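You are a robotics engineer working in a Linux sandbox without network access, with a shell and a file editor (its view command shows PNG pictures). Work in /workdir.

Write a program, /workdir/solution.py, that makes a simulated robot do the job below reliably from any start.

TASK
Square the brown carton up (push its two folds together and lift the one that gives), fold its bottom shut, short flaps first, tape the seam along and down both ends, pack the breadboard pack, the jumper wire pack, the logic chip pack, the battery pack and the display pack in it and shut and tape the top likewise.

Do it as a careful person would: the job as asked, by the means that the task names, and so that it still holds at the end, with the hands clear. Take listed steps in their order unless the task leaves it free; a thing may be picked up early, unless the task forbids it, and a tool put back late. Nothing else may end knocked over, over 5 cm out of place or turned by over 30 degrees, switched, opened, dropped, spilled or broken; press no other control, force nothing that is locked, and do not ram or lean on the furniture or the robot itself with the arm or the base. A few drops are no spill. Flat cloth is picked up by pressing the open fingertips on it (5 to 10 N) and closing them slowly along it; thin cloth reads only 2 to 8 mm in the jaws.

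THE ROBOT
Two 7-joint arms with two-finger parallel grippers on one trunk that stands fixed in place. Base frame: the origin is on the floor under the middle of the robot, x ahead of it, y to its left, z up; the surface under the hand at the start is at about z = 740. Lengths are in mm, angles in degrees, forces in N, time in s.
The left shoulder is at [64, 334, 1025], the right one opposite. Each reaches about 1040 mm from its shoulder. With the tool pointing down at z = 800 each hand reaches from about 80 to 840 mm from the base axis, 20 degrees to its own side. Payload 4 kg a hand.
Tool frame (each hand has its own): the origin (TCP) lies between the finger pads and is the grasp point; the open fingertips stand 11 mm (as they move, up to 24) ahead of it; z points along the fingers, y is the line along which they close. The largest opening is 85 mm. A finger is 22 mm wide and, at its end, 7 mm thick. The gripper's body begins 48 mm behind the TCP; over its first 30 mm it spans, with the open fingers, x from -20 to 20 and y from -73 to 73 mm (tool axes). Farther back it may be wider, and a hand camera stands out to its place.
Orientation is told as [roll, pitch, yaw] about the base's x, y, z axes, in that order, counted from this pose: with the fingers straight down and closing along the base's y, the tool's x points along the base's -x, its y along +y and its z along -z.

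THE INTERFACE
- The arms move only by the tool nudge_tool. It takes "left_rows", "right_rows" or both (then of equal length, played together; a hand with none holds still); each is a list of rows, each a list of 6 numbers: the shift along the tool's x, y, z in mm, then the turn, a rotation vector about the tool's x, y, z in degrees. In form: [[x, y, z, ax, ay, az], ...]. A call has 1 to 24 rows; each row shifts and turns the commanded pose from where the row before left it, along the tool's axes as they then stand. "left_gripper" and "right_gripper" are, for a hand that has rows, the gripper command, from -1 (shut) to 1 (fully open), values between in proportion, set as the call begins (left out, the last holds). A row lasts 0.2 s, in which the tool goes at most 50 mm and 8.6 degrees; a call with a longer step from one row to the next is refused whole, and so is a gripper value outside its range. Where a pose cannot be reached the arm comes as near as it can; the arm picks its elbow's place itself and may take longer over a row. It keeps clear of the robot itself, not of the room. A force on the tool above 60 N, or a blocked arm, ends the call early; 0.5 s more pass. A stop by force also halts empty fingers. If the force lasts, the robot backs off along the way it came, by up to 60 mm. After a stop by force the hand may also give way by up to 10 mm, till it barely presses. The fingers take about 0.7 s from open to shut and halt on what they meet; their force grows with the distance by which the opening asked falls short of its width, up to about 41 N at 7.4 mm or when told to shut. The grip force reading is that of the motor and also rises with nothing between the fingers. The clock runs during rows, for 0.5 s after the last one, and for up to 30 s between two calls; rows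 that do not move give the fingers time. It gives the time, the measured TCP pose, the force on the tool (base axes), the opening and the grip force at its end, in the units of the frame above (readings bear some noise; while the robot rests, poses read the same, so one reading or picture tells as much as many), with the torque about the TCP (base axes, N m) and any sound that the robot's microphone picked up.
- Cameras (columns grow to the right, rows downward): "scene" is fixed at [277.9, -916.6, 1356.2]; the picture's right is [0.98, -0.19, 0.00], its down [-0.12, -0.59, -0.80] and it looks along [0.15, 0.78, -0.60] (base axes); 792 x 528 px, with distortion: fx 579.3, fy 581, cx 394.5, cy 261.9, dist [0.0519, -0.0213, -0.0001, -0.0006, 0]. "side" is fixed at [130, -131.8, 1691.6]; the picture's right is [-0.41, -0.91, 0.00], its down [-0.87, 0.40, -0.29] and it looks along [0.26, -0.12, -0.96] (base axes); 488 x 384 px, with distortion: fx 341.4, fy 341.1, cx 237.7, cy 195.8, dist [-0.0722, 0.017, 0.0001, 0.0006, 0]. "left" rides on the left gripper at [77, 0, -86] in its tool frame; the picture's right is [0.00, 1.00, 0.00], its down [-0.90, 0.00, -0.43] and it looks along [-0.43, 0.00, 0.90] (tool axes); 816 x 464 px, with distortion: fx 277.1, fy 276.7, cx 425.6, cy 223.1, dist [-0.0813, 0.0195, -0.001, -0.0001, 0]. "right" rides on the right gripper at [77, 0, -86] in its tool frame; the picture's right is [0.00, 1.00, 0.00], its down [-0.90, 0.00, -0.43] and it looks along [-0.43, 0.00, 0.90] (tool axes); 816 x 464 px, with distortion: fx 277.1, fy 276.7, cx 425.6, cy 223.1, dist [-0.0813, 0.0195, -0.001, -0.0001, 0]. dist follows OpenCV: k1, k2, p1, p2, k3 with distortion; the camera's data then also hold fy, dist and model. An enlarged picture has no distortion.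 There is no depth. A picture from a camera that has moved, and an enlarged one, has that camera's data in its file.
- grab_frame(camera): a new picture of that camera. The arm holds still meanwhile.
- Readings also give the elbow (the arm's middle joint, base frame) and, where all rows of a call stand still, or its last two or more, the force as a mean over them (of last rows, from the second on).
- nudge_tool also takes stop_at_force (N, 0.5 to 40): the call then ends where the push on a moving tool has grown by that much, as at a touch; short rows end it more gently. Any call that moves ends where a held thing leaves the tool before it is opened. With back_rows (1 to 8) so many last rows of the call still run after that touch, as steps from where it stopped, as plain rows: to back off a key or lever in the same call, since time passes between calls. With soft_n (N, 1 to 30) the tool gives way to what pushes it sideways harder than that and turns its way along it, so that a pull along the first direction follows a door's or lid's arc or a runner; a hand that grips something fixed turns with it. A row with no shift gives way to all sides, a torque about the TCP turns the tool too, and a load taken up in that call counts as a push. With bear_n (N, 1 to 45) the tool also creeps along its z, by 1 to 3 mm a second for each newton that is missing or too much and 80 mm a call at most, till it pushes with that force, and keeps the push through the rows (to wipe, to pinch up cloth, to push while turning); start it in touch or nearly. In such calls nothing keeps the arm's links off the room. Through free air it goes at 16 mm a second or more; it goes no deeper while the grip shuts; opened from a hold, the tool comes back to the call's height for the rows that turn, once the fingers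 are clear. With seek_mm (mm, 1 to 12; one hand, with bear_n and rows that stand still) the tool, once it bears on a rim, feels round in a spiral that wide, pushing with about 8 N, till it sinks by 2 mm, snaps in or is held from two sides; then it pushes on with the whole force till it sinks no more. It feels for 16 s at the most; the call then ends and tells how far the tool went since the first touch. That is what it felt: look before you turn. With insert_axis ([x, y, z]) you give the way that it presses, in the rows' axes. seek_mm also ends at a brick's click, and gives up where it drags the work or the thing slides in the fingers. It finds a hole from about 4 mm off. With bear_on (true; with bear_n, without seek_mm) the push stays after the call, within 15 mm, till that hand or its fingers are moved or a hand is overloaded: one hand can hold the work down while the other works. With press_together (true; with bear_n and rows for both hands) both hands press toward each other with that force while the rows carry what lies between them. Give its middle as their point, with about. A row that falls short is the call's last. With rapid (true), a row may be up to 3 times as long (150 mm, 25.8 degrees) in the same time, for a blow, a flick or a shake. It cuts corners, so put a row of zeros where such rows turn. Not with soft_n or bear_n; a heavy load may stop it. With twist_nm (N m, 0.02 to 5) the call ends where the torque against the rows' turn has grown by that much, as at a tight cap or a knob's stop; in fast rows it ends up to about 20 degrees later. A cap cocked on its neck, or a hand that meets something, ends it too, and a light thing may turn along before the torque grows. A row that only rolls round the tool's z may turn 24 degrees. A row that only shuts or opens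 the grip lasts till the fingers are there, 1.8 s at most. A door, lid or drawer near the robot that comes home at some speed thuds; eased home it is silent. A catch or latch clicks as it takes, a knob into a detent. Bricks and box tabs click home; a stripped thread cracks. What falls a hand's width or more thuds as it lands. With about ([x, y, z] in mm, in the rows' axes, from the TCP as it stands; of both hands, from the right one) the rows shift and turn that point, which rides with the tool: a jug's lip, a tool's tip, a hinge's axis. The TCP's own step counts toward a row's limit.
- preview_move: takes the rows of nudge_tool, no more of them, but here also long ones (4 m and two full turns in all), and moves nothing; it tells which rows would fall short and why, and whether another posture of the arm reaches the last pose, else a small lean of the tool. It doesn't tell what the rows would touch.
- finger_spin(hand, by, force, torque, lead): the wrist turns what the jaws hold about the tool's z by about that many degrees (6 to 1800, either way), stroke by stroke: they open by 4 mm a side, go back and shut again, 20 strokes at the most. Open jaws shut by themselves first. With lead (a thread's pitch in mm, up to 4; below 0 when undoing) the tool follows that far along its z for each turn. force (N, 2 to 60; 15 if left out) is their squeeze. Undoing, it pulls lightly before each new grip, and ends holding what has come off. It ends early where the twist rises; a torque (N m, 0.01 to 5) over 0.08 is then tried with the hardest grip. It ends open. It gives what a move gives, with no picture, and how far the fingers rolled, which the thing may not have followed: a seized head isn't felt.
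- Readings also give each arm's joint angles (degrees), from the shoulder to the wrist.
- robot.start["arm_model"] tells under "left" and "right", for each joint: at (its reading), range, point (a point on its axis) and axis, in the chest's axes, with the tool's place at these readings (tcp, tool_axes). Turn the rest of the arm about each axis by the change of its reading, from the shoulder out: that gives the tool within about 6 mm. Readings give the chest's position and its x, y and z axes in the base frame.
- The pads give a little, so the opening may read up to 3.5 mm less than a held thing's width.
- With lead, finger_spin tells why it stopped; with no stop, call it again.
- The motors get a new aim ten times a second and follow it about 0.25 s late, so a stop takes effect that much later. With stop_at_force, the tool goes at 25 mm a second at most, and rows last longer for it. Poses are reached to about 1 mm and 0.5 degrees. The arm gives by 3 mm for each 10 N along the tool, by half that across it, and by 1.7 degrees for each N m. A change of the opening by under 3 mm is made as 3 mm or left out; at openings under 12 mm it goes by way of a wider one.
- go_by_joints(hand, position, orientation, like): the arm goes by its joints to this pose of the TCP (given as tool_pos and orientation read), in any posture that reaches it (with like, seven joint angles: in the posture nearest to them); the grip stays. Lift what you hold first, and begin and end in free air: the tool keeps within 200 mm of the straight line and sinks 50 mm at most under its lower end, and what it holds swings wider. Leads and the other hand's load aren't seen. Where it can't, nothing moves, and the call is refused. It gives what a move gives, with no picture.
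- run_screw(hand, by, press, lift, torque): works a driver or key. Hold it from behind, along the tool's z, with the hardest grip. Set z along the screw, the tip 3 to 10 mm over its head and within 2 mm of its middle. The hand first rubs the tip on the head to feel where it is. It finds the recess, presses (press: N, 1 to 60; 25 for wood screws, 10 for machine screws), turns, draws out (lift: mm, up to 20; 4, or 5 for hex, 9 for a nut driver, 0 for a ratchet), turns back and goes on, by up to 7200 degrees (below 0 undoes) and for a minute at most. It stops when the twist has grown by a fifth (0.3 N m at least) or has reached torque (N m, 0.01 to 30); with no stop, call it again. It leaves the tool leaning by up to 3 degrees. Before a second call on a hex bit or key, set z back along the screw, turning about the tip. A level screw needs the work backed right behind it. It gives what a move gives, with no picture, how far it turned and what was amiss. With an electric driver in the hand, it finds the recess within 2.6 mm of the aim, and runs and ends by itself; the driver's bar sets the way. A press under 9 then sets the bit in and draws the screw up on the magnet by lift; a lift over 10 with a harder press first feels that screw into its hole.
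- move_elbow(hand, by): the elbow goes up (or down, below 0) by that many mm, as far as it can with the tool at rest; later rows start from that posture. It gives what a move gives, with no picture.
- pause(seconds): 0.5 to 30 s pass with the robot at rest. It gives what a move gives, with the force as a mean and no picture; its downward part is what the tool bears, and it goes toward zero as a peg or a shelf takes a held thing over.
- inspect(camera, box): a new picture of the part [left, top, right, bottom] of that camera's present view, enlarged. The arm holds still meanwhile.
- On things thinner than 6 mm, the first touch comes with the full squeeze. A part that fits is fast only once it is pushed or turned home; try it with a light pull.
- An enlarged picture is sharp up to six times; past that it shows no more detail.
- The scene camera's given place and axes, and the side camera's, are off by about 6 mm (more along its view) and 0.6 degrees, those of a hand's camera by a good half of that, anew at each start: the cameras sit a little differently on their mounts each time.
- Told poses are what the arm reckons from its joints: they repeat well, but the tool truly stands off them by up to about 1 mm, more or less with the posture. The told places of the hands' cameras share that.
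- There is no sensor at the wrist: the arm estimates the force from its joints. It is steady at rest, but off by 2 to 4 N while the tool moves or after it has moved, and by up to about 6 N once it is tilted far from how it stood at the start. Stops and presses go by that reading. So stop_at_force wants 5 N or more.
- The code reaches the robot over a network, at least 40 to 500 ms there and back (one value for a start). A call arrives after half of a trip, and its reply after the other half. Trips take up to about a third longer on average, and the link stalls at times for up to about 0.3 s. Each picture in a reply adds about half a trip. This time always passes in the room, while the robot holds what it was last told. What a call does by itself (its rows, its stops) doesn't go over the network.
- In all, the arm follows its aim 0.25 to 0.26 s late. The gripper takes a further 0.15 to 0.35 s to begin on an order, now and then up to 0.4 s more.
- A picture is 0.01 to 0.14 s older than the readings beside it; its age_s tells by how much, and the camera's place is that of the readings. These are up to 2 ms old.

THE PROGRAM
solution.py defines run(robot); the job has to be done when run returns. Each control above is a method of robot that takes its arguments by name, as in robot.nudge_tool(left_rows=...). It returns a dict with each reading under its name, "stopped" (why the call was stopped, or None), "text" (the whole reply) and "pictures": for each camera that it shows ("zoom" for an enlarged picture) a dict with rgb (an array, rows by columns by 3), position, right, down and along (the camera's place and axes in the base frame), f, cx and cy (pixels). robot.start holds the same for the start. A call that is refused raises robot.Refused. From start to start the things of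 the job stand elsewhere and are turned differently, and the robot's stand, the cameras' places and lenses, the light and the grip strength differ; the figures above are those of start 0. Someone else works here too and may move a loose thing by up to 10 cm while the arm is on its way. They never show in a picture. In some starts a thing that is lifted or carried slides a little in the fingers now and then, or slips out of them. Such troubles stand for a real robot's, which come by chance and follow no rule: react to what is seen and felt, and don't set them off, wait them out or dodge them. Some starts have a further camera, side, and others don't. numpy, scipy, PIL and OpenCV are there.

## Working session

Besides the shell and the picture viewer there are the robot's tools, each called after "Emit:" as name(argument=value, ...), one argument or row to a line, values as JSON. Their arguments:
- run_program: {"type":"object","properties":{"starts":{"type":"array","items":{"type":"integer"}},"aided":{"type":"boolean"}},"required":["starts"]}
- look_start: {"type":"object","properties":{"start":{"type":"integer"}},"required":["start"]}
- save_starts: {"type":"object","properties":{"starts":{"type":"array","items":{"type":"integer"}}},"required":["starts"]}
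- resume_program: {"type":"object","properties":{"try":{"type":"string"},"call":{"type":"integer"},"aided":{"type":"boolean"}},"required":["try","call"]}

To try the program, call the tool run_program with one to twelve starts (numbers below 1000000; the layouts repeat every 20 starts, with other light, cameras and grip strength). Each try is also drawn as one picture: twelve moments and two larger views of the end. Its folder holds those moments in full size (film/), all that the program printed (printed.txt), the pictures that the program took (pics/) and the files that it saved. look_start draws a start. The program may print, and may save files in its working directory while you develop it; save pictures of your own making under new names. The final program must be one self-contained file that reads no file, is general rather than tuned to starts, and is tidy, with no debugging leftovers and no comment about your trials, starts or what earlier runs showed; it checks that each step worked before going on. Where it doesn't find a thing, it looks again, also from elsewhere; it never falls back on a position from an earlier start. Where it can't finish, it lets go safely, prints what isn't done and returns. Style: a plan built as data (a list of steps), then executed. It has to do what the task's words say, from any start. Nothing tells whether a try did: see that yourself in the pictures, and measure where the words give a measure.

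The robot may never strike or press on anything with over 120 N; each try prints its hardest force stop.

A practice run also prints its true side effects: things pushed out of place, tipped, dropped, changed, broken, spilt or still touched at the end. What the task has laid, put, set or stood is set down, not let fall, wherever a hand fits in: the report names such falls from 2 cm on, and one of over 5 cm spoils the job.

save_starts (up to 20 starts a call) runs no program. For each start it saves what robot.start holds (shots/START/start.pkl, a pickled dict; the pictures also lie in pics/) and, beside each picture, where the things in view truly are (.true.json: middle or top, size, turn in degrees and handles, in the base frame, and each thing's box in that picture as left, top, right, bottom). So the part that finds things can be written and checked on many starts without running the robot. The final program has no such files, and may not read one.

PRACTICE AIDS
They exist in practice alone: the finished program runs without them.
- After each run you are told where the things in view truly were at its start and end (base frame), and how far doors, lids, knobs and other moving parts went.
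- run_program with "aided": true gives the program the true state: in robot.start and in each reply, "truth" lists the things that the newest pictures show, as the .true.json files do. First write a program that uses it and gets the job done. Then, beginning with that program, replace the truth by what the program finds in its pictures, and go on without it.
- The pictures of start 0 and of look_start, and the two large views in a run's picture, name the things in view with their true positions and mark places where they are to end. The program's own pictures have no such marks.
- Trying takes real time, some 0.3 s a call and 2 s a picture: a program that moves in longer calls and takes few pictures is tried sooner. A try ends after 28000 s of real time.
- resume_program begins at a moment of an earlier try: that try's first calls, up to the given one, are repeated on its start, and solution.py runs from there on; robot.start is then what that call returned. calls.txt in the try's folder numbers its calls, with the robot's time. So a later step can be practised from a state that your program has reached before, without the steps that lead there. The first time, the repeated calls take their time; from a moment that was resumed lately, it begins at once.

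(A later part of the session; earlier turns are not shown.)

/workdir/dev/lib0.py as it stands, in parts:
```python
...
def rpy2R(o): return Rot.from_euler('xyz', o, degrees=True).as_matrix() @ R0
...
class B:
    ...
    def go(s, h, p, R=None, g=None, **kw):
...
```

Emit:
run_program(
  starts=[0],
  aided=true,
)

```text
start 0: the program ran to its end; ended at 21 s after 18 calls; force stops 0; side effects: none; picture: runs/002_start0/film.png
truly, at the start (base frame, mm): brown carton middle [425.0, -276.0, 742.0], turned -89.0 degrees; breadboard pack middle [325.0, 36.0, 753.0], turned -102.0 degrees; brown carton inside top [386.0, -277.0, 818.0], turned -89.0 degrees; jumper wire pack middle [297.0, -45.0, 758.0], turned -102.0 degrees; logic chip pack middle [438.0, 14.0, 756.0], turned -102.0 degrees; battery pack middle [399.0, -64.0, 757.0], turned -102.0 degrees; display pack middle [488.0, -82.0, 755.0], turned -102.0 degrees; black goods tray middle [395.0, -20.0, 746.0], turned -102.0 degrees; orange resistor module middle [528.0, 198.0, 767.0], turned -90.0 degrees; brown carton back wall middle [428.0, -426.0, 751.0], turned to 178.0 degrees (shut 90.0, open 0.0); brown carton left bottom flap middle [345.0, -248.0, 748.0], turned to 0.0 degrees (shut 90.0, open 0.0); brown carton left wall middle [425.0, -246.0, 748.0], turned to 2.0 degrees (shut 90.0, open 0.0); brown carton right wall middle [428.0, -457.0, 744.0], turned to 2.0 degrees (shut 90.0, open 0.0); red tape gun middle [427.0, -593.0, 769.0], turned -4.0 degrees; brown carton back top flap middle [512.0, -425.0, 751.0], turned to 0.0 degrees (shut 90.0, open 0.0); brown carton back bottom flap middle [344.0, -428.0, 751.0], turned to 0.0 degrees (shut 90.0, open 0.0)
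truly, at the end (base frame, mm): brown carton middle [425.0, -276.0, 742.0], turned -89.0 degrees; breadboard pack middle [325.0, 36.0, 753.0], turned -102.0 degrees; brown carton inside top [386.0, -277.0, 818.0], turned -89.0 degrees; jumper wire pack middle [297.0, -45.0, 758.0], turned -102.0 degrees; logic chip pack middle [438.0, 14.0, 756.0], turned -102.0 degrees; battery pack middle [399.0, -64.0, 757.0], turned -102.0 degrees; display pack middle [488.0, -82.0, 755.0], turned -102.0 degrees; black goods tray middle [395.0, -20.0, 746.0], turned -102.0 degrees; brown carton left wall middle [425.0, -246.0, 748.0], turned to 2.0 degrees (shut 90.0, open 0.0); brown carton left top flap middle [505.0, -245.0, 748.0], turned to 0.0 degrees (shut 90.0, open 0.0); brown carton left bottom flap middle [345.0, -248.0, 748.0], turned to 0.0 degrees (shut 90.0, open 0.0); brown carton front top flap middle [509.0, -275.0, 742.0], turned to 0.0 degrees (shut 90.0, open 0.0); brown carton front bottom flap middle [341.0, -278.0, 742.0], turned to 0.0 degrees (shut 90.0, open 0.0); brown carton back wall middle [428.0, -426.0, 751.0], turned to 178.0 degrees (shut 90.0, open 0.0); brown carton back top flap middle [512.0, -425.0, 751.0], turned to 0.0 degrees (shut 90.0, open 0.0); brown carton back bottom flap middle [344.0, -428.0, 751.0], turned to 0.0 degrees (shut 90.0, open 0.0)
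truly, parts that move: brown carton back wall turns from 90 (shut) to 0 (open) degrees: 178 at the start, 178 to 178 on the way, 178 at the end; brown carton left bottom flap turns from 90 (shut) to 0 (open) degrees: 0 at the start, 0 to 0 on the way, 0 at the end; brown carton left wall turns from 90 (shut) to 0 (open) degrees: 2 at the start, 2 to 2 on the way, 2 at the end; brown carton right wall turns from 90 (shut) to 0 (open) degrees: 2 at the start, 2 to 2 on the way, 2 at the end; brown carton back top flap turns from 90 (shut) to 0 (open) degrees: 0 at the start, 0 to 0 on the way, 0 at the end; brown carton back bottom flap turns from 90 (shut) to 0 (open) degrees: 0 at the start, 0 to 0 on the way, 0 at the end; brown carton right bottom flap turns from 90 (shut) to 0 (open) degrees: -0 at the start, -0 to -0 on the way, -0 at the end; brown carton right top flap turns from 90 (shut) to 0 (open) degrees: -0 at the start, -0 to -0 on the way, -0 at the end
, "axis": [-1.0, -0.02, 0.0], "pivot": [426.0, -321.0, 749.0], "now": 2.0, "shut_open": [90.0, 0.0]}, {"name": "brown carton right wall", "centre": [428.0, -457.0, 744.0], "moves": "turns", "axis": [-1.0, -0.02, 0.0], "pivot": [427.0, -381.0, 743.0], "now": 2.0, "shut_open": [90.0, 0.0]}, {"name": "red tape gun", "centre": [427.0, -593.0, 769.0], "size": [307.0, 125.0, 58.0], "yaw": -4.0, "tilt": 0, "foot_top_z": [740.0, 798.0], "handles": [[332.0, -605.0, 769.0]]}, {"name": "brown carton back top flap", "centre": [512.0, -425.0, 751.0], "handles": [[541.0, -424.0, 751.0]], "moves": "turns", "axis": [-0.02, 1.0, 0.0], "pivot": [473.0, -426.0, 751.0], "now": 0.0, "shut_open": [90.0, 0.0]}, {"name": "brown carton back bottom flap", "centre": [344.0, -428.0, 751.0], "handles": [[315.0, -462.0, 751.0]], "moves":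 "turns", "axis": [0.02, -1.0, 0.0], "pivot": [382.0, -427.0, 751.0], "now": 0.0, "shut_open": [90.0, 0.0]}]
t: 2.0
left_tool_pos: [376.2, -6.5, 976.5]
left_orientation: [-0.1, 0.0, 0.1]
left_wrist_force: [-0.3, -0.3, 0.1]
left_moment: [0.02, -0.04, -0.01]
left_opening: 85.1
left_gripper_force: 0.0
left_joint angles: [44.0, 24.3, -3.8, 88.7, 1.6, 67.0, 131.8]
left_elbow: [187.8, 213.8, 1407.9]
right_tool_pos: [430.5, -590.8, 959.8]
right_orientation: [0.2, 0.1, 0.1]
right_wrist_force: [-0.2, 0.9, 0.8]
right_moment: [-0.22, 0.01, -0.06]
right_opening: 85.1
right_gripper_force: 0.1
right_joint angles: [-9.7, 26.9, 38.2, 93.2, -17.9, 66.3, -127.7]
right_elbow: [250.1, -369.1, 1398.0]
right joints allow a turn about the tool's z of: [90.0, -360.0]
chest position: [-0.1, 0.0, 1024.7]
chest axes: [[1.0, -0.0001, 0.0], [0.0001, 1.0, 0.0], [0.0, 0.0, 1.0]]
dict_keys(['stopped', 'text', 't', 'left_tool_pos', 'left_orientation', 'left_wrist_force', 'left_moment', 'left_opening', 'left_gripper_force', 'left_joint angles', 'left_elbow', 'right_tool_pos', 'right_orientation', 'right_wrist_force', 'right_moment', 'right_opening', 'right_gripper_force', 'right_joint angles', 'right_elbow', "right joints allow a turn about the tool's z of", 'chest position', 'chest axes', 'truth', 'pictures']) dict_keys([])
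taken
dict_keys(['stopped', 'text', 'taken', 'truth', 'pictures']) dict_keys(['right'])
1.45 times; it has an f, cx and cy of its own
{'position': array([ 352.4, -590.6, 1046. ]), 'right': array([-5.0e-04,  1.0e+00, -1.4e-03]), 'down': array([0.9023, 0.001 , 0.4311]), 'along': array([ 0.4311, -0.0011, -0.9023]), 'f': 401.7, 'cx': 400.9, 'cy': 344.1, 'age_s': 0.027}
```

```bash
cd /workdir; ls -R runs/002_start0; cat runs/002_start0/calls.txt; head -c 3500 runs/002_start0/printed.txt
```

```text
runs/002_start0:
calls.txt
film
film.png
pics
printed.txt
solution.py

runs/002_start0/film:
00_0s.png
01_0s.png
02_6s.png
03_6s.png
04_6s.png
05_12s.png
06_12s.png
07_20s.png
08_20s.png
09_20s.png
10_21s.png
11_21s.png

runs/002_start0/pics:
000_left.json
000_left.png
000_right.json
000_right.png
000_scene.json
000_scene.png
000_side.json
000_side.png
001_zoom.json
001_zoom.png
003_right.json
003_right.png
004_zoom.json
004_zoom.png
006_zoom.json
006_zoom.png
009_zoom.json
009_zoom.png
011_right.json
011_right.png
012_zoom.json
012_zoom.png
015_right.json
015_right.png
016_zoom.json
016_zoom.png
020_right.json
020_right.png
021_zoom.json
021_zoom.png
1 0.2 s inspect
2 2.0 s nudge_tool
3 2.3 s grab_frame
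4 2.6 s inspect
5 4.0 s nudge_tool
6 4.2 s inspect
7 5.7 s nudge_tool
8 5.8 s inspect
9 7.9 s nudge_tool
10 8.1 s grab_frame
11 8.4 s inspect
12 12.4 s nudge_tool
13 12.6 s grab_frame
14 12.9 s inspect
15 16.4 s nudge_tool
16 20.1 s nudge_tool
17 20.3 s grab_frame
18 20.6 s inspect
['Refused', 'start']
[{"name": "brown carton", "centre": [425.0, -276.0, 742.0], "size": [210.0, 91.0, 4.0], "yaw": -89.0, "tilt": 0, "foot_top_z": [740.0, 743.0]}, {"name": "breadboard pack", "centre": [325.0, 36.0, 753.0], "size": [56.0, 86.0, 18.0], "yaw": -102.0, "tilt": 0, "foot_top_z": [744.0, 762.0]}, {"name": "brown carton inside", "top": [386.0, -277.0, 818.0], "size": [198.0, 138.0], "yaw": -89.0}, {"name": "jumper wire pack", "centre": [297.0, -45.0, 758.0], "size": [44.0, 76.0, 28.0], "yaw": -102.0, "tilt": 0, "foot_top_z": [744.0, 772.0]}, {"name": "logic chip pack", "centre": [438.0, 14.0, 756.0], "size": [42.0, 62.0, 24.0], "yaw": -102.0, "tilt": 0, "foot_top_z": [744.0, 768.0]}, {"name": "battery pack", "centre": [399.0, -64.0, 757.0], "size": [50.0, 66.0, 26.0], "yaw": -102.0, "tilt": 0, "foot_top_z": [744.0, 770.0]}, {"name": "display pack", "centre": [488.0, -82.0, 755.0], "size": [40.0, 52.0, 22.0], "yaw": -102.0, "tilt": 0, "foot_top_z": [744.0, 766.0]}, {"name": "black goods tray", "centre": [395.0, -20.0, 746.0], "size": [180.0, 290.0, 12.0], "yaw": -102.0, "tilt": 0, "foot_top_z": [740.0, 752.0]}, {"name": "orange resistor module", "centre": [528.0, 198.0, 767.0], "size": [19.0, 35.0, 45.0], "yaw": -90.0, "tilt": 0, "foot_top_z": [745.0, 790.0]}, {"name": "brown carton back wall", "centre": [428.0, -426.0, 751.0], "moves": "turns", "axis": [-1.0, -0.02, 0.0], "pivot": [430.0, -531.0, 749.0], "now": 178.0, "shut_open": [90.0, 0.0]}, {"name": "brown carton left bottom flap",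 "centre": [345.0, -248.0, 748.0], "handles": [[315.0, -272.0, 749.0]], "moves": "turns", "axis": [0.02, -1.0, 0.03], "pivot": [383.0, -247.0, 748.0], "now": 0.0, "shut_open": [90.0, 0.0]}, {"name": "brown carton left wall", "centre": [425.0, -246.0, 748.0], "moves": "turns", "axis": [-1.0, -0.02, 0.0], "pivot": [426.0, -321.0, 749.0], "now": 2.0, "shut_open": [90.0, 0.0]}, {"name": "brown carton right wall", "centre": [428.0, -457.0, 744.0], "moves": "turns", "axis": [-1.0, -0.02, 0.0], "pivot": [427.0, -381.0, 743.0], "now": 2.0, "shut_open": [90.0, 0.0]}, {"name": "red tape gun", "centre": [427.0, -593.0, 769.0], "size": [307.0, 125.0, 58.0], "yaw": -4.0, "tilt": 0, "foot_top_z": [740.0, 798.0], "handles": [[332.0, -605.0, 769.0]]}, {"name": "brown carton back top flap", "centre": [512.0, -425.0, 751.0], "handles": [[541.0, -424.0, 751.0]], "moves": "turns", "axis": [-0.02, 1.0, 0.0], "pivot": [473.0, -426.0, 751.0], "now": 0.0, "shut_open": [90.0, 0.0]}, {"name": "brown carton back bottom flap", "centre": [344.0, -428.0, 751.0], "handles": [[315.0, -462.0, 751.0]], "moves": "turns", "axis": [0.02, -1.0, 0.0], "pivot": [382.0, -427.0, 751.0], "now": 0.0, "shut_open": [90.0, 0.0]}]
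t: 2.0
left_tool_pos: [376.2, -6.5, 976.5]
left_orientation: [-0.1, 0.0, 0.1]
left_wrist_force: [-0.3, -0.3, 0.1]
left_moment: [0.02, -0.04, -0.01]
left_opening: 85.1
left_gripper_force: 0.0
left_joint angles: [44.0, 24.3, -3.8, 88.7, 1.6, 67.0, 131.8]
left_elbow: [187.8, 213.8, 1407.9]
right_tool_pos: [430.5, -590.8, 959.8]
right_orientation: [0.2, 0.1, 0.1]
right_wrist_force: [-0.2, 0.9, 0.8]
right_moment: [-0.22, 0.01, -0.06]
right_opening: 85.1
right_gripper_force: 0.1
right_joint angles: [-9.7, 26.9, 38.2, 93.2, -17.9, 66.3, -127.7]
right_elbow: [250.1, -369.1, 1398.0]
right joints allow a turn about the tool's z of: [90.0, -360.0]
chest position: [-0.1, 0.0, 1024.7]
chest axes: [[1.0, -0.0001, 0.0], [0.0001, 1.0, 0.0], [0.0, 0.0, 1.0]]
dict_keys(['stopped', 't
```

View /workdir/runs/002_start0/film.png

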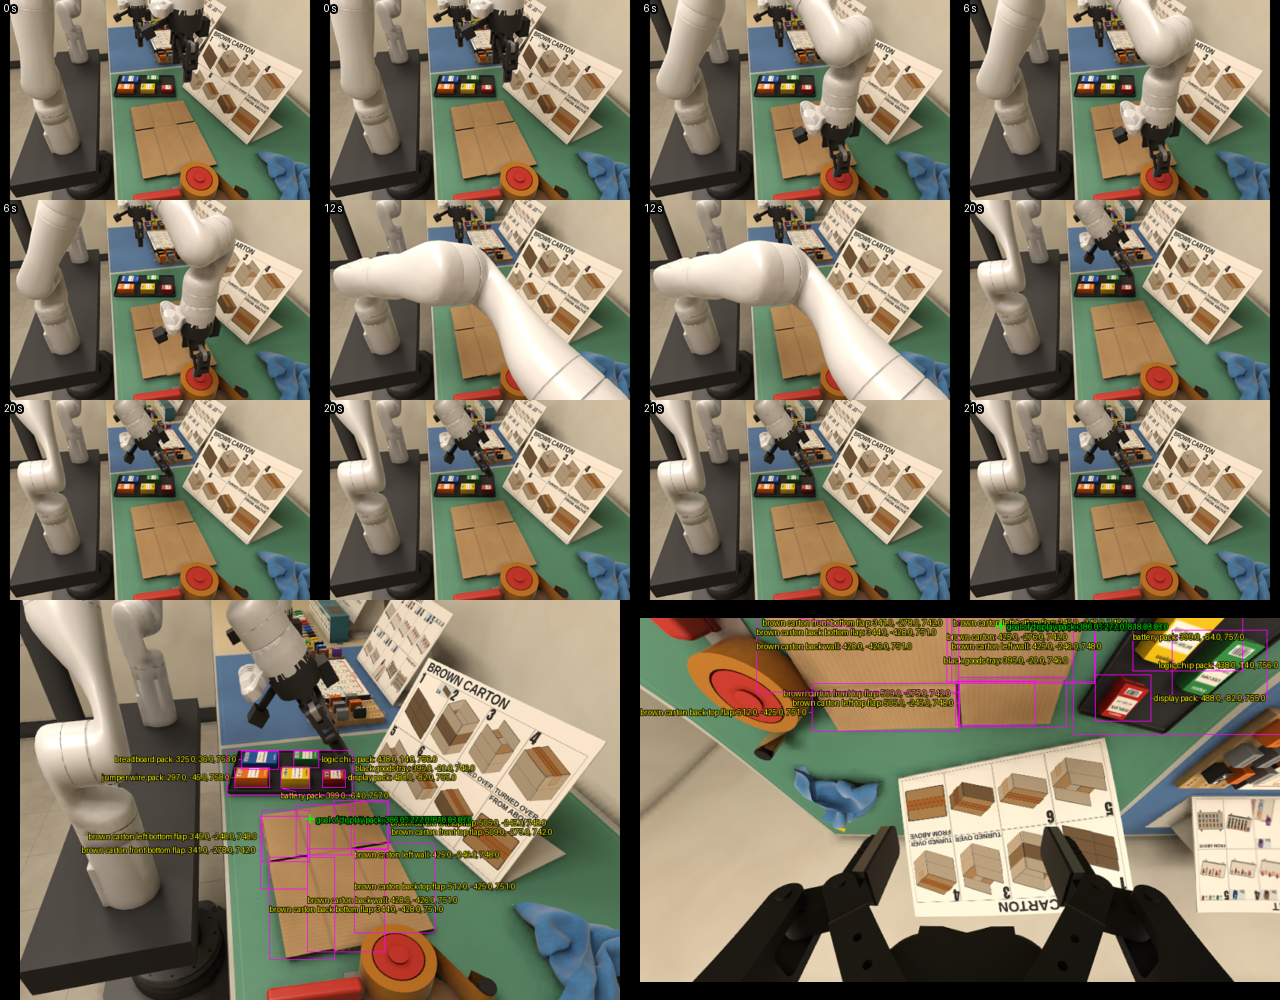

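```bash
cd /workdir; cat > dev/mont.py <<'E'
#!/usr/bin/env python3
"""mont.py out cols width files..."""
import sys, cv2, numpy as np, os
out,cols,w=sys.argv[1],int(sys.argv[2]),int(sys.argv[3])
ims=[]
for f in sys.argv[4:]:
    im=cv2.imread(f)
    im=cv2.resize(im,(w,int(im.shape[0]*w/im.shape[1])),interpolation=cv2.INTER_AREA)
    cv2.putText(im,os.path.basename(f)[:-4],(4,16),0,0.5,(0,255,255),1,cv2.LINE_AA)
    ims.append(im)
while len(ims)%cols: ims.append(np.zeros((10,w,3),np.uint8))
rows=[]
for i in range(0,len(ims),cols):
    h=max(m.shape[0] for m in ims[i:i+cols])
    rows.append(np.hstack([np.pad(m,((0,h-m.shape[0]),(0,0),(0,0))) for m in ims[i:i+cols]]))
cv2.imwrite(out,np.vstack(rows))
E
chmod +x dev/mont.py; cd runs/002_start0/pics; /workdir/dev/mont.py /workdir/view/a.png 3 620 001_zoom.png 004_zoom.png 006_zoom.png 009_zoom.png 012_zoom.png 016_zoom.png
```

```text
(no output)
```

View /workdir/view/a.png

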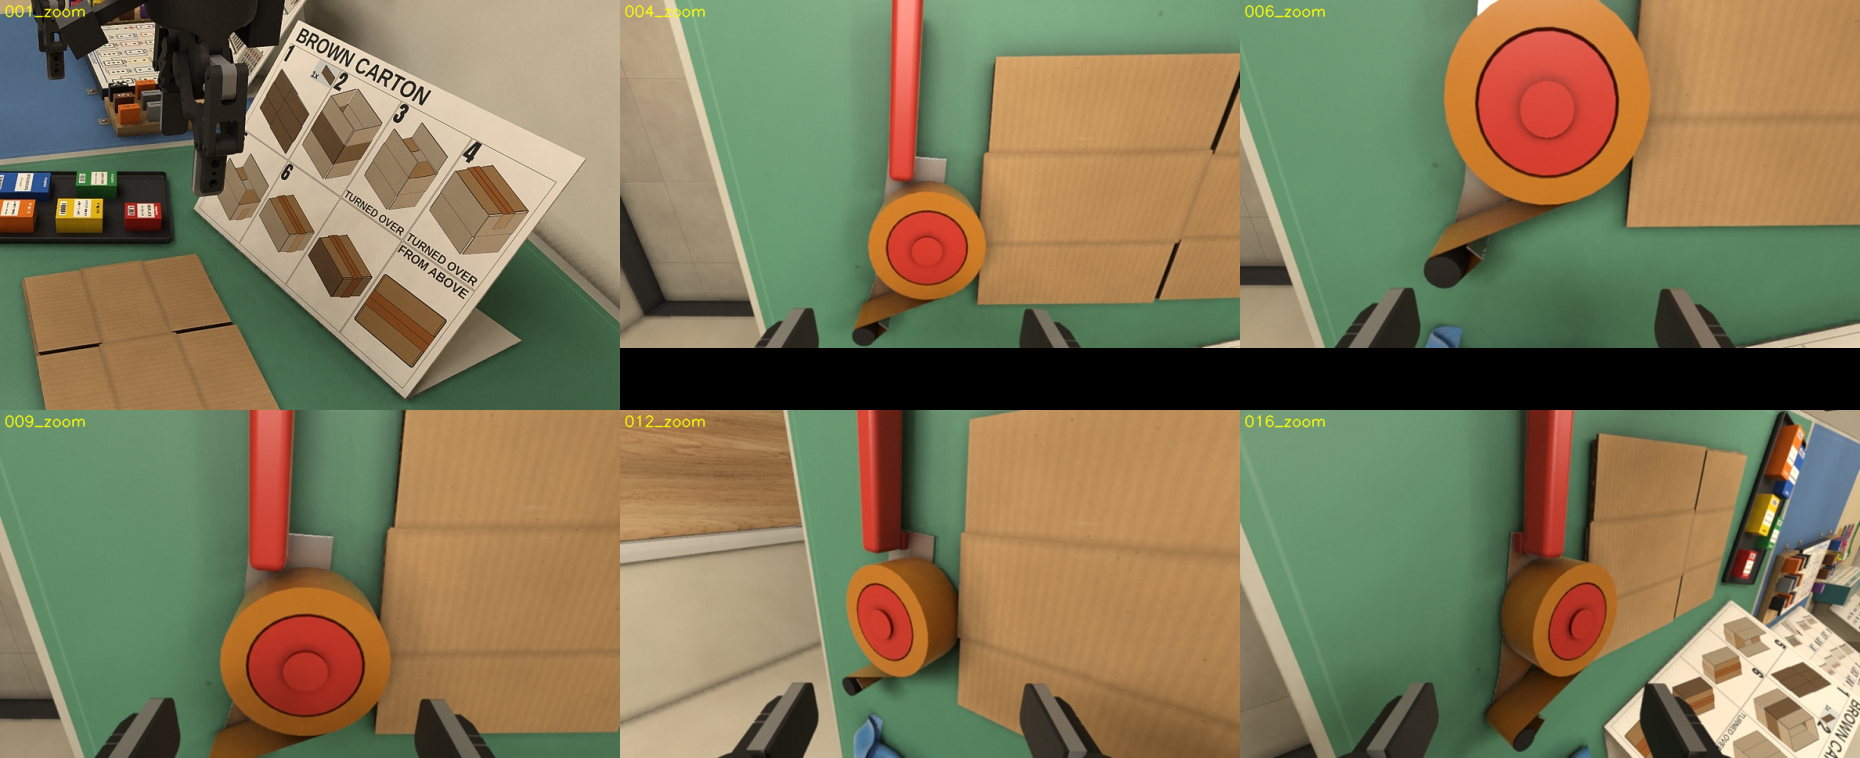

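```bash
cd /workdir; cat >> dev/lib0.py <<'E'
def project(pic, P):
    P=np.atleast_2d(np.array(P,float))-pic['position']
    z=P@pic['along']; x=P@pic['right']/z; y=P@pic['down']/z
    if 'dist' in pic:
        k1,k2,p1,p2,k3=pic['dist']; r2=x*x+y*y; k=1+k1*r2+k2*r2*r2+k3*r2**3
        x,y=x*k+2*p1*x*y+p2*(r2+2*x*x), y*k+p1*(r2+2*y*y)+2*p2*x*y
    return np.stack([pic['f']*x+pic['cx'], pic.get('fy',pic['f'])*y+pic['cy']],1)
def zoom_at(robot, cam, P, size):
    pic=robot.grab_frame(camera=cam)['pictures'][cam]
    u,v=project(pic,P)[0]; d=np.linalg.norm(np.array(P)-pic['position']); w=size/d*pic['f']/2
    H,W=pic['rgb'].shape[:2]
    return robot.inspect(camera=cam, box=[int(max(0,u-w)),int(max(0,v-w*.57)),int(min(W,u+w)),int(min(H,v+w*.57))])
E
cat > dev/e2.py <<'E'
def run(robot):
    b=B(robot)
    N=[560,-645,770]
    b.go('right',[640,-650,900],rpy2R([0,0,0]))
    zoom_at(robot,'right',N,220)
    b.go('right',[600,-630,860],rpy2R([0,20,0]))
    zoom_at(robot,'right',N,200)
    b.go('right',[560,-720,860],rpy2R([0,0,0]))
    b.go('right',[560,-700,860],rpy2R([0,-15,90]))
    zoom_at(robot,'right',N,200)
    b.go('right',[560,-760,820],rpy2R([0,-35,90]))
    zoom_at(robot,'right',N,200)
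    zoom_at(robot,'right',[430,-600,770],400)
    b.go('right',[560,-700,920],rpy2R([0,0,0]))
    b.go('right',[580,-560,870],rpy2R([0,0,-90]))
    zoom_at(robot,'right',N,200)
    b.go('right',[660,-640,870],rpy2R([0,0,-170]))
    zoom_at(robot,'right',N,200)
    b.go('right',[430,-500,950],rpy2R([0,0,0]))
    b.go('right',[500,-300,880],rpy2R([0,-30,10]))
    robot.grab_frame(camera='right')
    b.go('right',[500,-300,980],rpy2R([0,-60,10]))
    robot.grab_frame(camera='right')
E
cat dev/lib0.py dev/e2.py > solution.py
```

```text
(no output)
```

Emit:
run_program(
  starts=[0],
  aided=true,
)

```text
start 0: the program ran to its end; ended at 30 s after 27 calls; force stops 0; side effects: none; picture: runs/003_start0/film.png
truly, at the start (base frame, mm): brown carton middle [425.0, -276.0, 742.0], turned -89.0 degrees; breadboard pack middle [325.0, 36.0, 753.0], turned -102.0 degrees; brown carton inside top [386.0, -277.0, 818.0], turned -89.0 degrees; jumper wire pack middle [297.0, -45.0, 758.0], turned -102.0 degrees; logic chip pack middle [438.0, 14.0, 756.0], turned -102.0 degrees; battery pack middle [399.0, -64.0, 757.0], turned -102.0 degrees; display pack middle [488.0, -82.0, 755.0], turned -102.0 degrees; black goods tray middle [395.0, -20.0, 746.0], turned -102.0 degrees; orange resistor module middle [528.0, 198.0, 767.0], turned -90.0 degrees; brown carton back wall middle [428.0, -426.0, 751.0], turned to 178.0 degrees (shut 90.0, open 0.0); brown carton left bottom flap middle [345.0, -248.0, 748.0], turned to 0.0 degrees (shut 90.0, open 0.0); brown carton left wall middle [425.0, -246.0, 748.0], turned to 2.0 degrees (shut 90.0, open 0.0); brown carton right wall middle [428.0, -457.0, 744.0], turned to 2.0 degrees (shut 90.0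, open 0.0); red tape gun middle [427.0, -593.0, 769.0], turned -4.0 degrees; brown carton back top flap middle [512.0, -425.0, 751.0], turned to 0.0 degrees (shut 90.0, open 0.0); brown carton back bottom flap middle [344.0, -428.0, 751.0], turned to 0.0 degrees (shut 90.0, open 0.0)
truly, at the end (base frame, mm): brown carton middle [425.0, -276.0, 742.0], turned -89.0 degrees; breadboard pack middle [325.0, 36.0, 753.0], turned -102.0 degrees; brown carton inside top [386.0, -277.0, 818.0], turned -89.0 degrees; jumper wire pack middle [297.0, -45.0, 758.0], turned -102.0 degrees; logic chip pack middle [438.0, 14.0, 756.0], turned -102.0 degrees; battery pack middle [399.0, -64.0, 757.0], turned -102.0 degrees; display pack middle [488.0, -82.0, 755.0], turned -102.0 degrees; brown carton left top flap middle [505.0, -245.0, 748.0], turned to 0.0 degrees (shut 90.0, open 0.0); brown carton front top flap middle [509.0, -275.0, 742.0], turned to 0.0 degrees (shut 90.0, open 0.0); brown carton left wall middle [425.0, -246.0, 748.0], turned to 2.0 degrees (shut 90.0, open 0.0); brown carton back top flap middle [512.0, -425.0, 751.0], turned to 0.0 degrees (shut 90.0, open 0.0); brown carton back wall middle [428.0, -426.0, 751.0], turned to 178.0 degrees (shut 90.0, open 0.0); black goods tray middle [395.0, -20.0, 746.0], turned -102.0 degrees; brown carton right top flap middle [508.0, -455.0, 744.0], turned to -0.0 degrees (shut 90.0, open 0.0); brown carton left bottom flap middle [345.0, -248.0, 748.0], turned to 0.0 degrees (shut 90.0, open 0.0); carton leaflet middle [724.0, -235.0, 873.0], turned -73.0 degrees
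truly, parts that move: brown carton back wall turns from 90 (shut) to 0 (open) degrees: 178 at the start, 178 to 178 on the way, 178 at the end; brown carton left bottom flap turns from 90 (shut) to 0 (open) degrees: 0 at the start, 0 to 0 on the way, 0 at the end; brown carton left wall turns from 90 (shut) to 0 (open) degrees: 2 at the start, 2 to 2 on the way, 2 at the end; brown carton right wall turns from 90 (shut) to 0 (open) degrees: 2 at the start, 2 to 2 on the way, 2 at the end; brown carton back top flap turns from 90 (shut) to 0 (open) degrees: 0 at the start, 0 to 0 on the way, 0 at the end; brown carton back bottom flap turns from 90 (shut) to 0 (open) degrees: 0 at the start, 0 to 0 on the way, 0 at the end; brown carton right top flap turns from 90 (shut) to 0 (open) degrees: -0 at the start, -0 to -0 on the way, -0 at the end; brown carton right bottom flap turns from 90 (shut) to 0 (open) degrees: -0 at the start, -0 to -0 on the way, -0 at the end
```

```bash
cd /workdir/runs/003_start0/pics; ls *zoom.png *right.png; /workdir/dev/mont.py /workdir/view/a.png 3 640 *zoom.png $(ls *right.png | tail -2)
```

```text
000_right.png
002_right.png
003_zoom.png
005_right.png
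006_zoom.png
010_right.png
011_zoom.png
014_right.png
015_zoom.png
016_right.png
017_zoom.png
021_right.png
022_zoom.png
024_right.png
025_zoom.png
029_right.png
032_right.png
```

View /workdir/view/a.png

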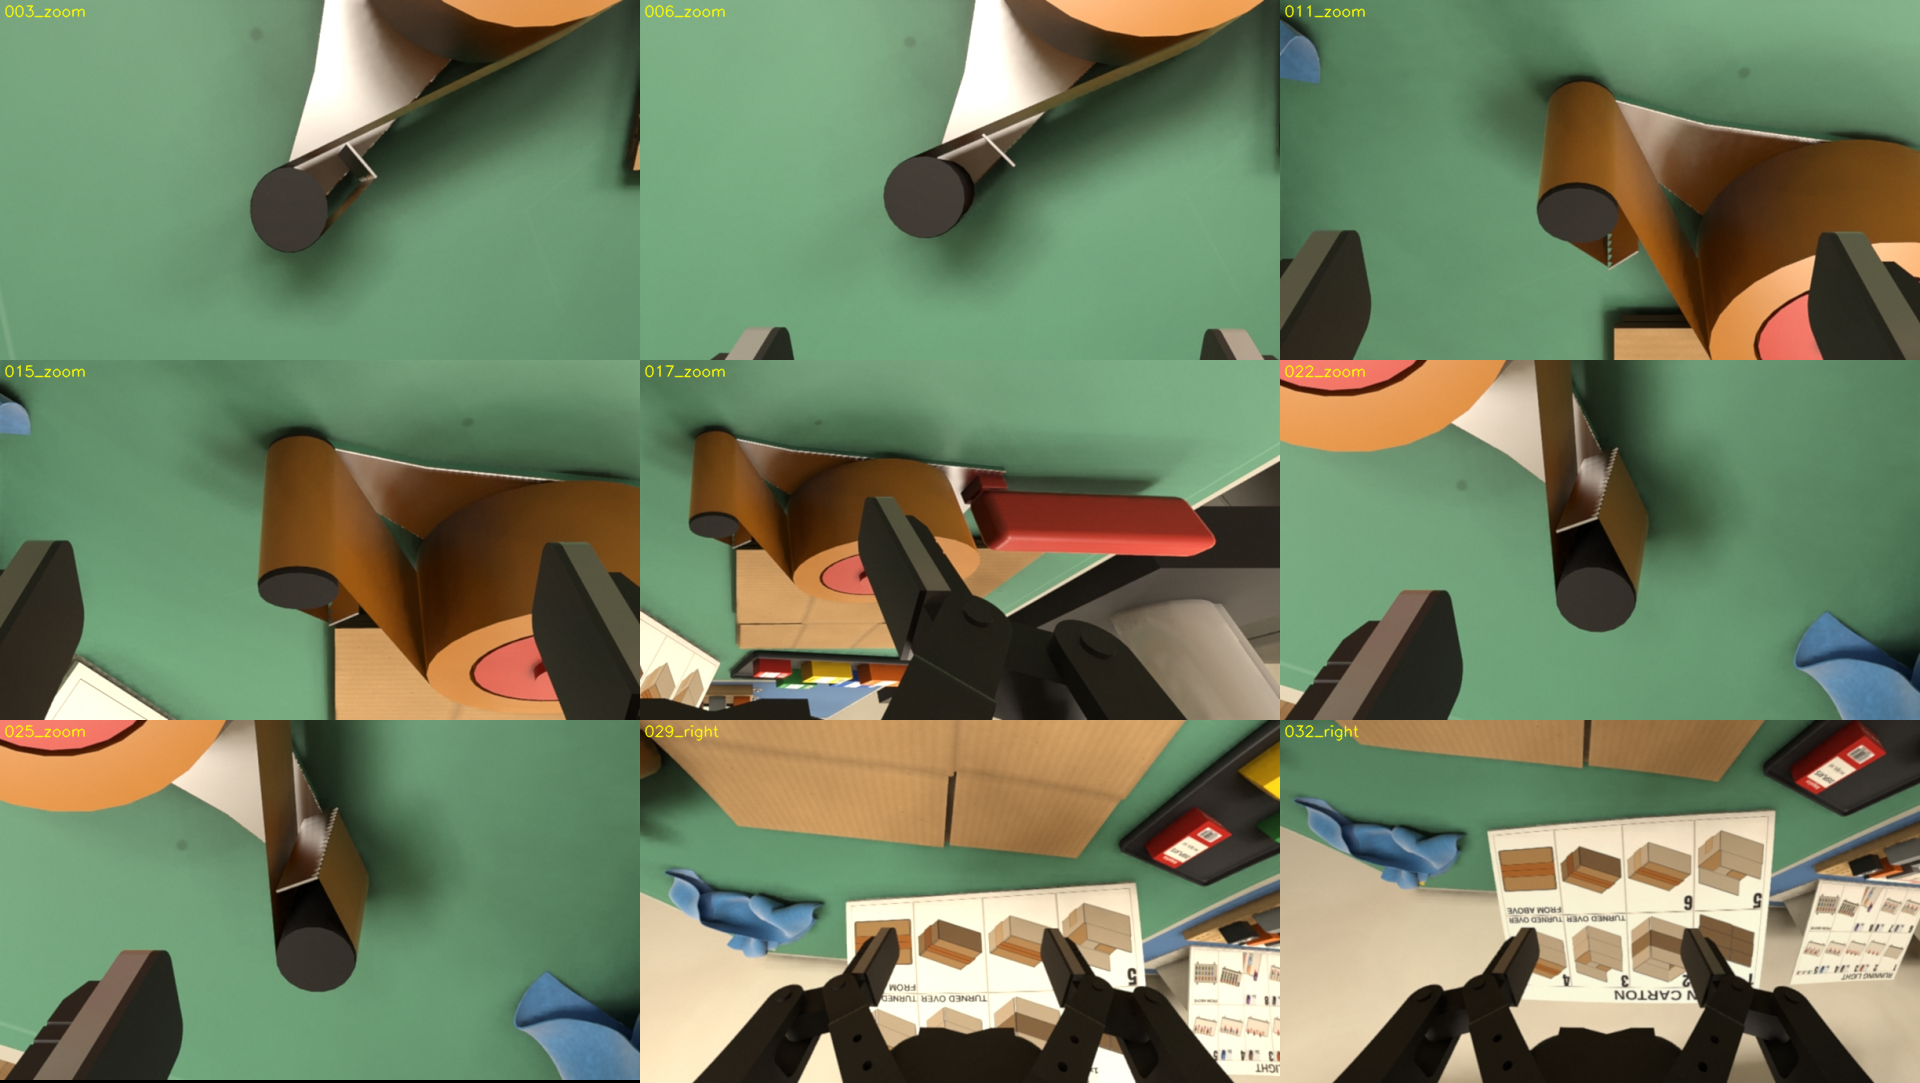

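```bash
cd /workdir; python3 -c "
import cv2,numpy as np
im=cv2.imread('runs/002_start0/pics/001_zoom.png'); print(im.shape)
im=cv2.imread('runs/003_start0/pics/032_right.png')
c=im[100:400,240:660][::-1,::-1]
a=cv2.resize(c,None,fx=2.5,fy=2.5,interpolation=cv2.INTER_CUBIC)
im=cv2.imread('shots/17/pics/000_scene.png')[0:300,100:450]
b=cv2.resize(im,None,fx=2.5,fy=2.5,interpolation=cv2.INTER_CUBIC)
cv2.imwrite('view/a.png',np.hstack([a,b]))
"
```

```text
(524, 792, 3)
```

View /workdir/view/a.png

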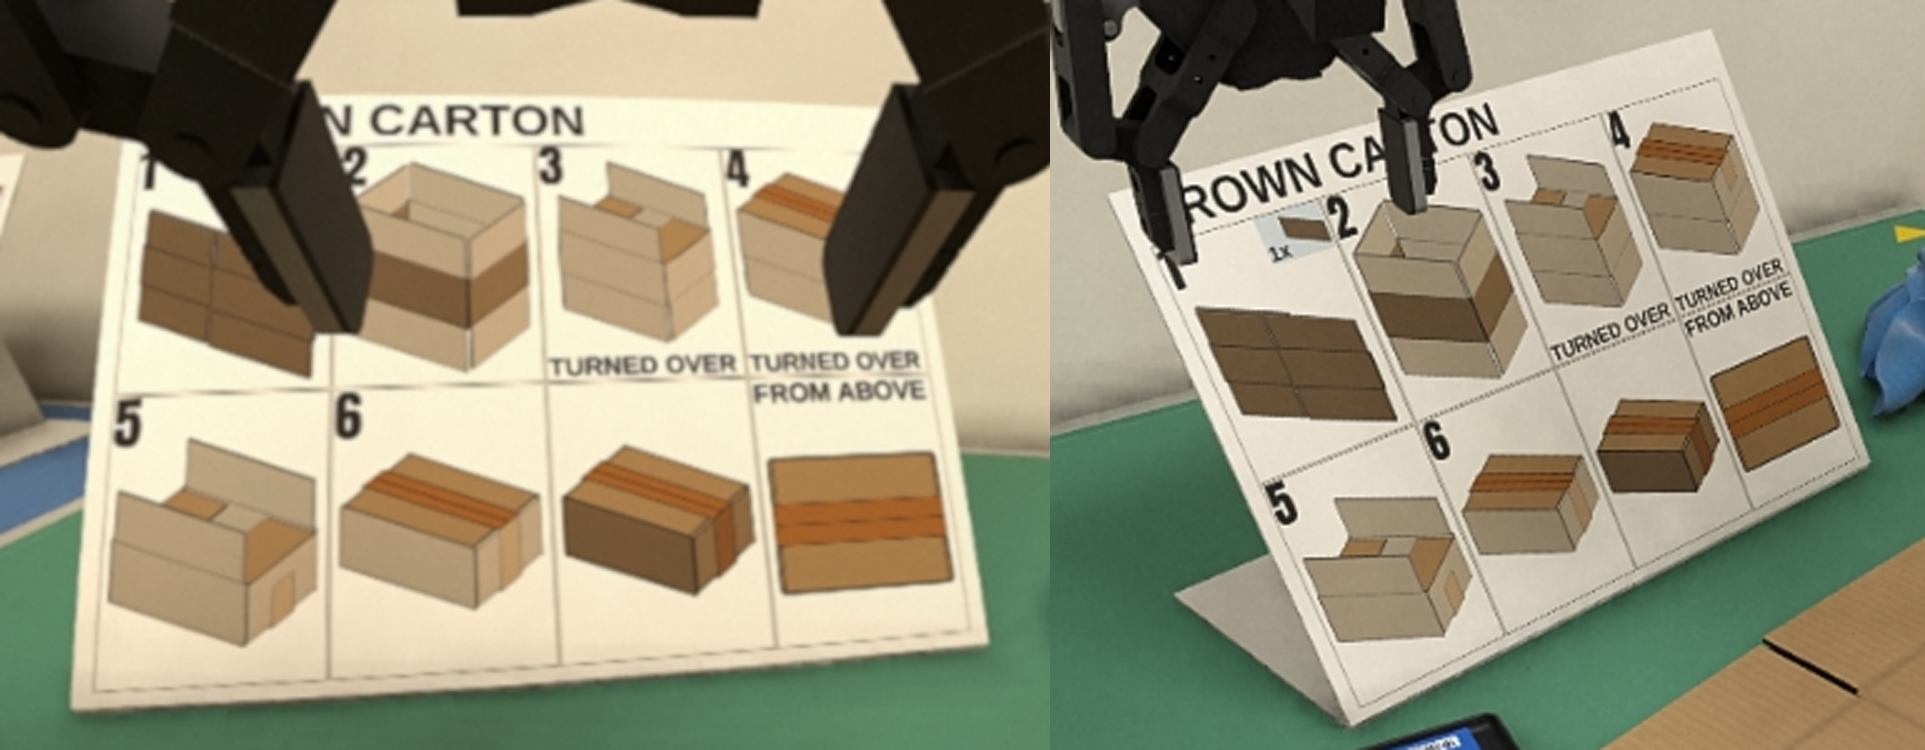

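```bash
cd /workdir; cat > dev/vt.py <<'E'
import numpy as np, cv2, json, sys
sys.path.insert(0,'/workdir/dev')
from lib0 import project
def load(p):
    p=p[:-4] if p.endswith('.png') else p
    d=json.load(open(p+'.json')); d={k:(np.array(v,float) if isinstance(v,list) else v) for k,v in d.items()}
    d['rgb']=cv2.imread(p+'.png')[:,:,::-1].copy(); return d
def ray(pic,uv):
    uv=np.atleast_2d(np.array(uv,float))
    K=np.array([[pic['f'],0,pic['cx']],[0,pic.get('fy',pic['f']),pic['cy']],[0,0,1]])
    n=cv2.undistortPointsIter(uv.reshape(-1,1,2),K,np.array(pic.get('dist',np.zeros(5)),float),None,None,(3,30,1e-8)).reshape(-1,2)
    d=n[:,:1]*pic['right']+n[:,1:]*pic['down']+pic['along']
    return d/np.linalg.norm(d,axis=1,keepdims=True)
def onz(pic,uv,z):
    d=ray(pic,uv); return pic['position']+d*((z-pic['position'][2])/d[:,2:])
def tri(obs):
    A=np.zeros((3,3));b=np.zeros(3)
    for pic,uv in obs:
        d=ray(pic,uv)[0]; M=np.eye(3)-np.outer(d,d); A+=M; b+=M@pic['position']
    P=np.linalg.solve(A,b); return P,[np.round(project(p,P)[0]-uv,1) for p,uv in obs]
def plane(pic,O,ex,ey,xr,yr,res,grid=None):
    xs=np.arange(xr[0],xr[1],res); ys=np.arange(yr[1],yr[0],-res)
    X,Y=np.meshgrid(xs,ys); P=np.array(O,float)+X.reshape(-1,1)*np.array(ex)+Y.reshape(-1,1)*np.array(ey)
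    uv=project(pic,P).astype(np.float32); uv[(P-pic['position'])@pic['along']<5]=-1
    im=cv2.remap(pic['rgb'],uv[:,0].reshape(X.shape),uv[:,1].reshape(X.shape),cv2.INTER_CUBIC)[:,:,::-1].copy()
    if grid:
        ov=im.copy()
        for x in np.arange(np.ceil(xr[0]/grid)*grid,xr[1],grid):
            c=int(round((x-xr[0])/res)); cv2.line(ov,(c,0),(c,im.shape[0]),(255,255,0),1); cv2.putText(im,'%d'%x,(c+2,12),0,0.4,(255,255,255),1,cv2.LINE_AA)
        for y in np.arange(np.ceil(yr[0]/grid)*grid,yr[1],grid):
            c=int(round((yr[1]-y)/res)); cv2.line(ov,(0,c),(im.shape[1],c),(255,255,0),1); cv2.putText(im,'%d'%y,(2,c-2),0,0.4,(255,255,255),1,cv2.LINE_AA)
        im=cv2.addWeighted(im,.75,ov,.25,0)
    return im
E
cat > /tmp/a.py <<'E'
import sys; sys.path.insert(0,'/workdir/dev')
from vt import *
a=np.radians(-4); ex=np.array([np.cos(a),np.sin(a),0]); ey=np.array([-np.sin(a),np.cos(a),0])
p1=load('runs/002_start0/pics/004_zoom'); p2=load('runs/003_start0/pics/006_zoom');p3=load('runs/003_start0/pics/003_zoom')
A=plane(p1,[427,-593,794],ex,ey,(-170,190),(-90,90),0.36,20)
B=plane(p1,[427,-593,783],ex,ey,(-170,190),(-90,90),0.36,20)
C=plane(p2,[427,-593,794],ex,ey,(70,170),(-90,10),0.2,10)
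D=plane(p3,[427,-593,794],ex,ey,(70,170),(-90,10),0.2,10)
cv2.imwrite('view/a.png',np.vstack([np.hstack([A,C]),np.hstack([B,D])]))
E
python3 /tmp/a.py
```

```text
(no output)
```

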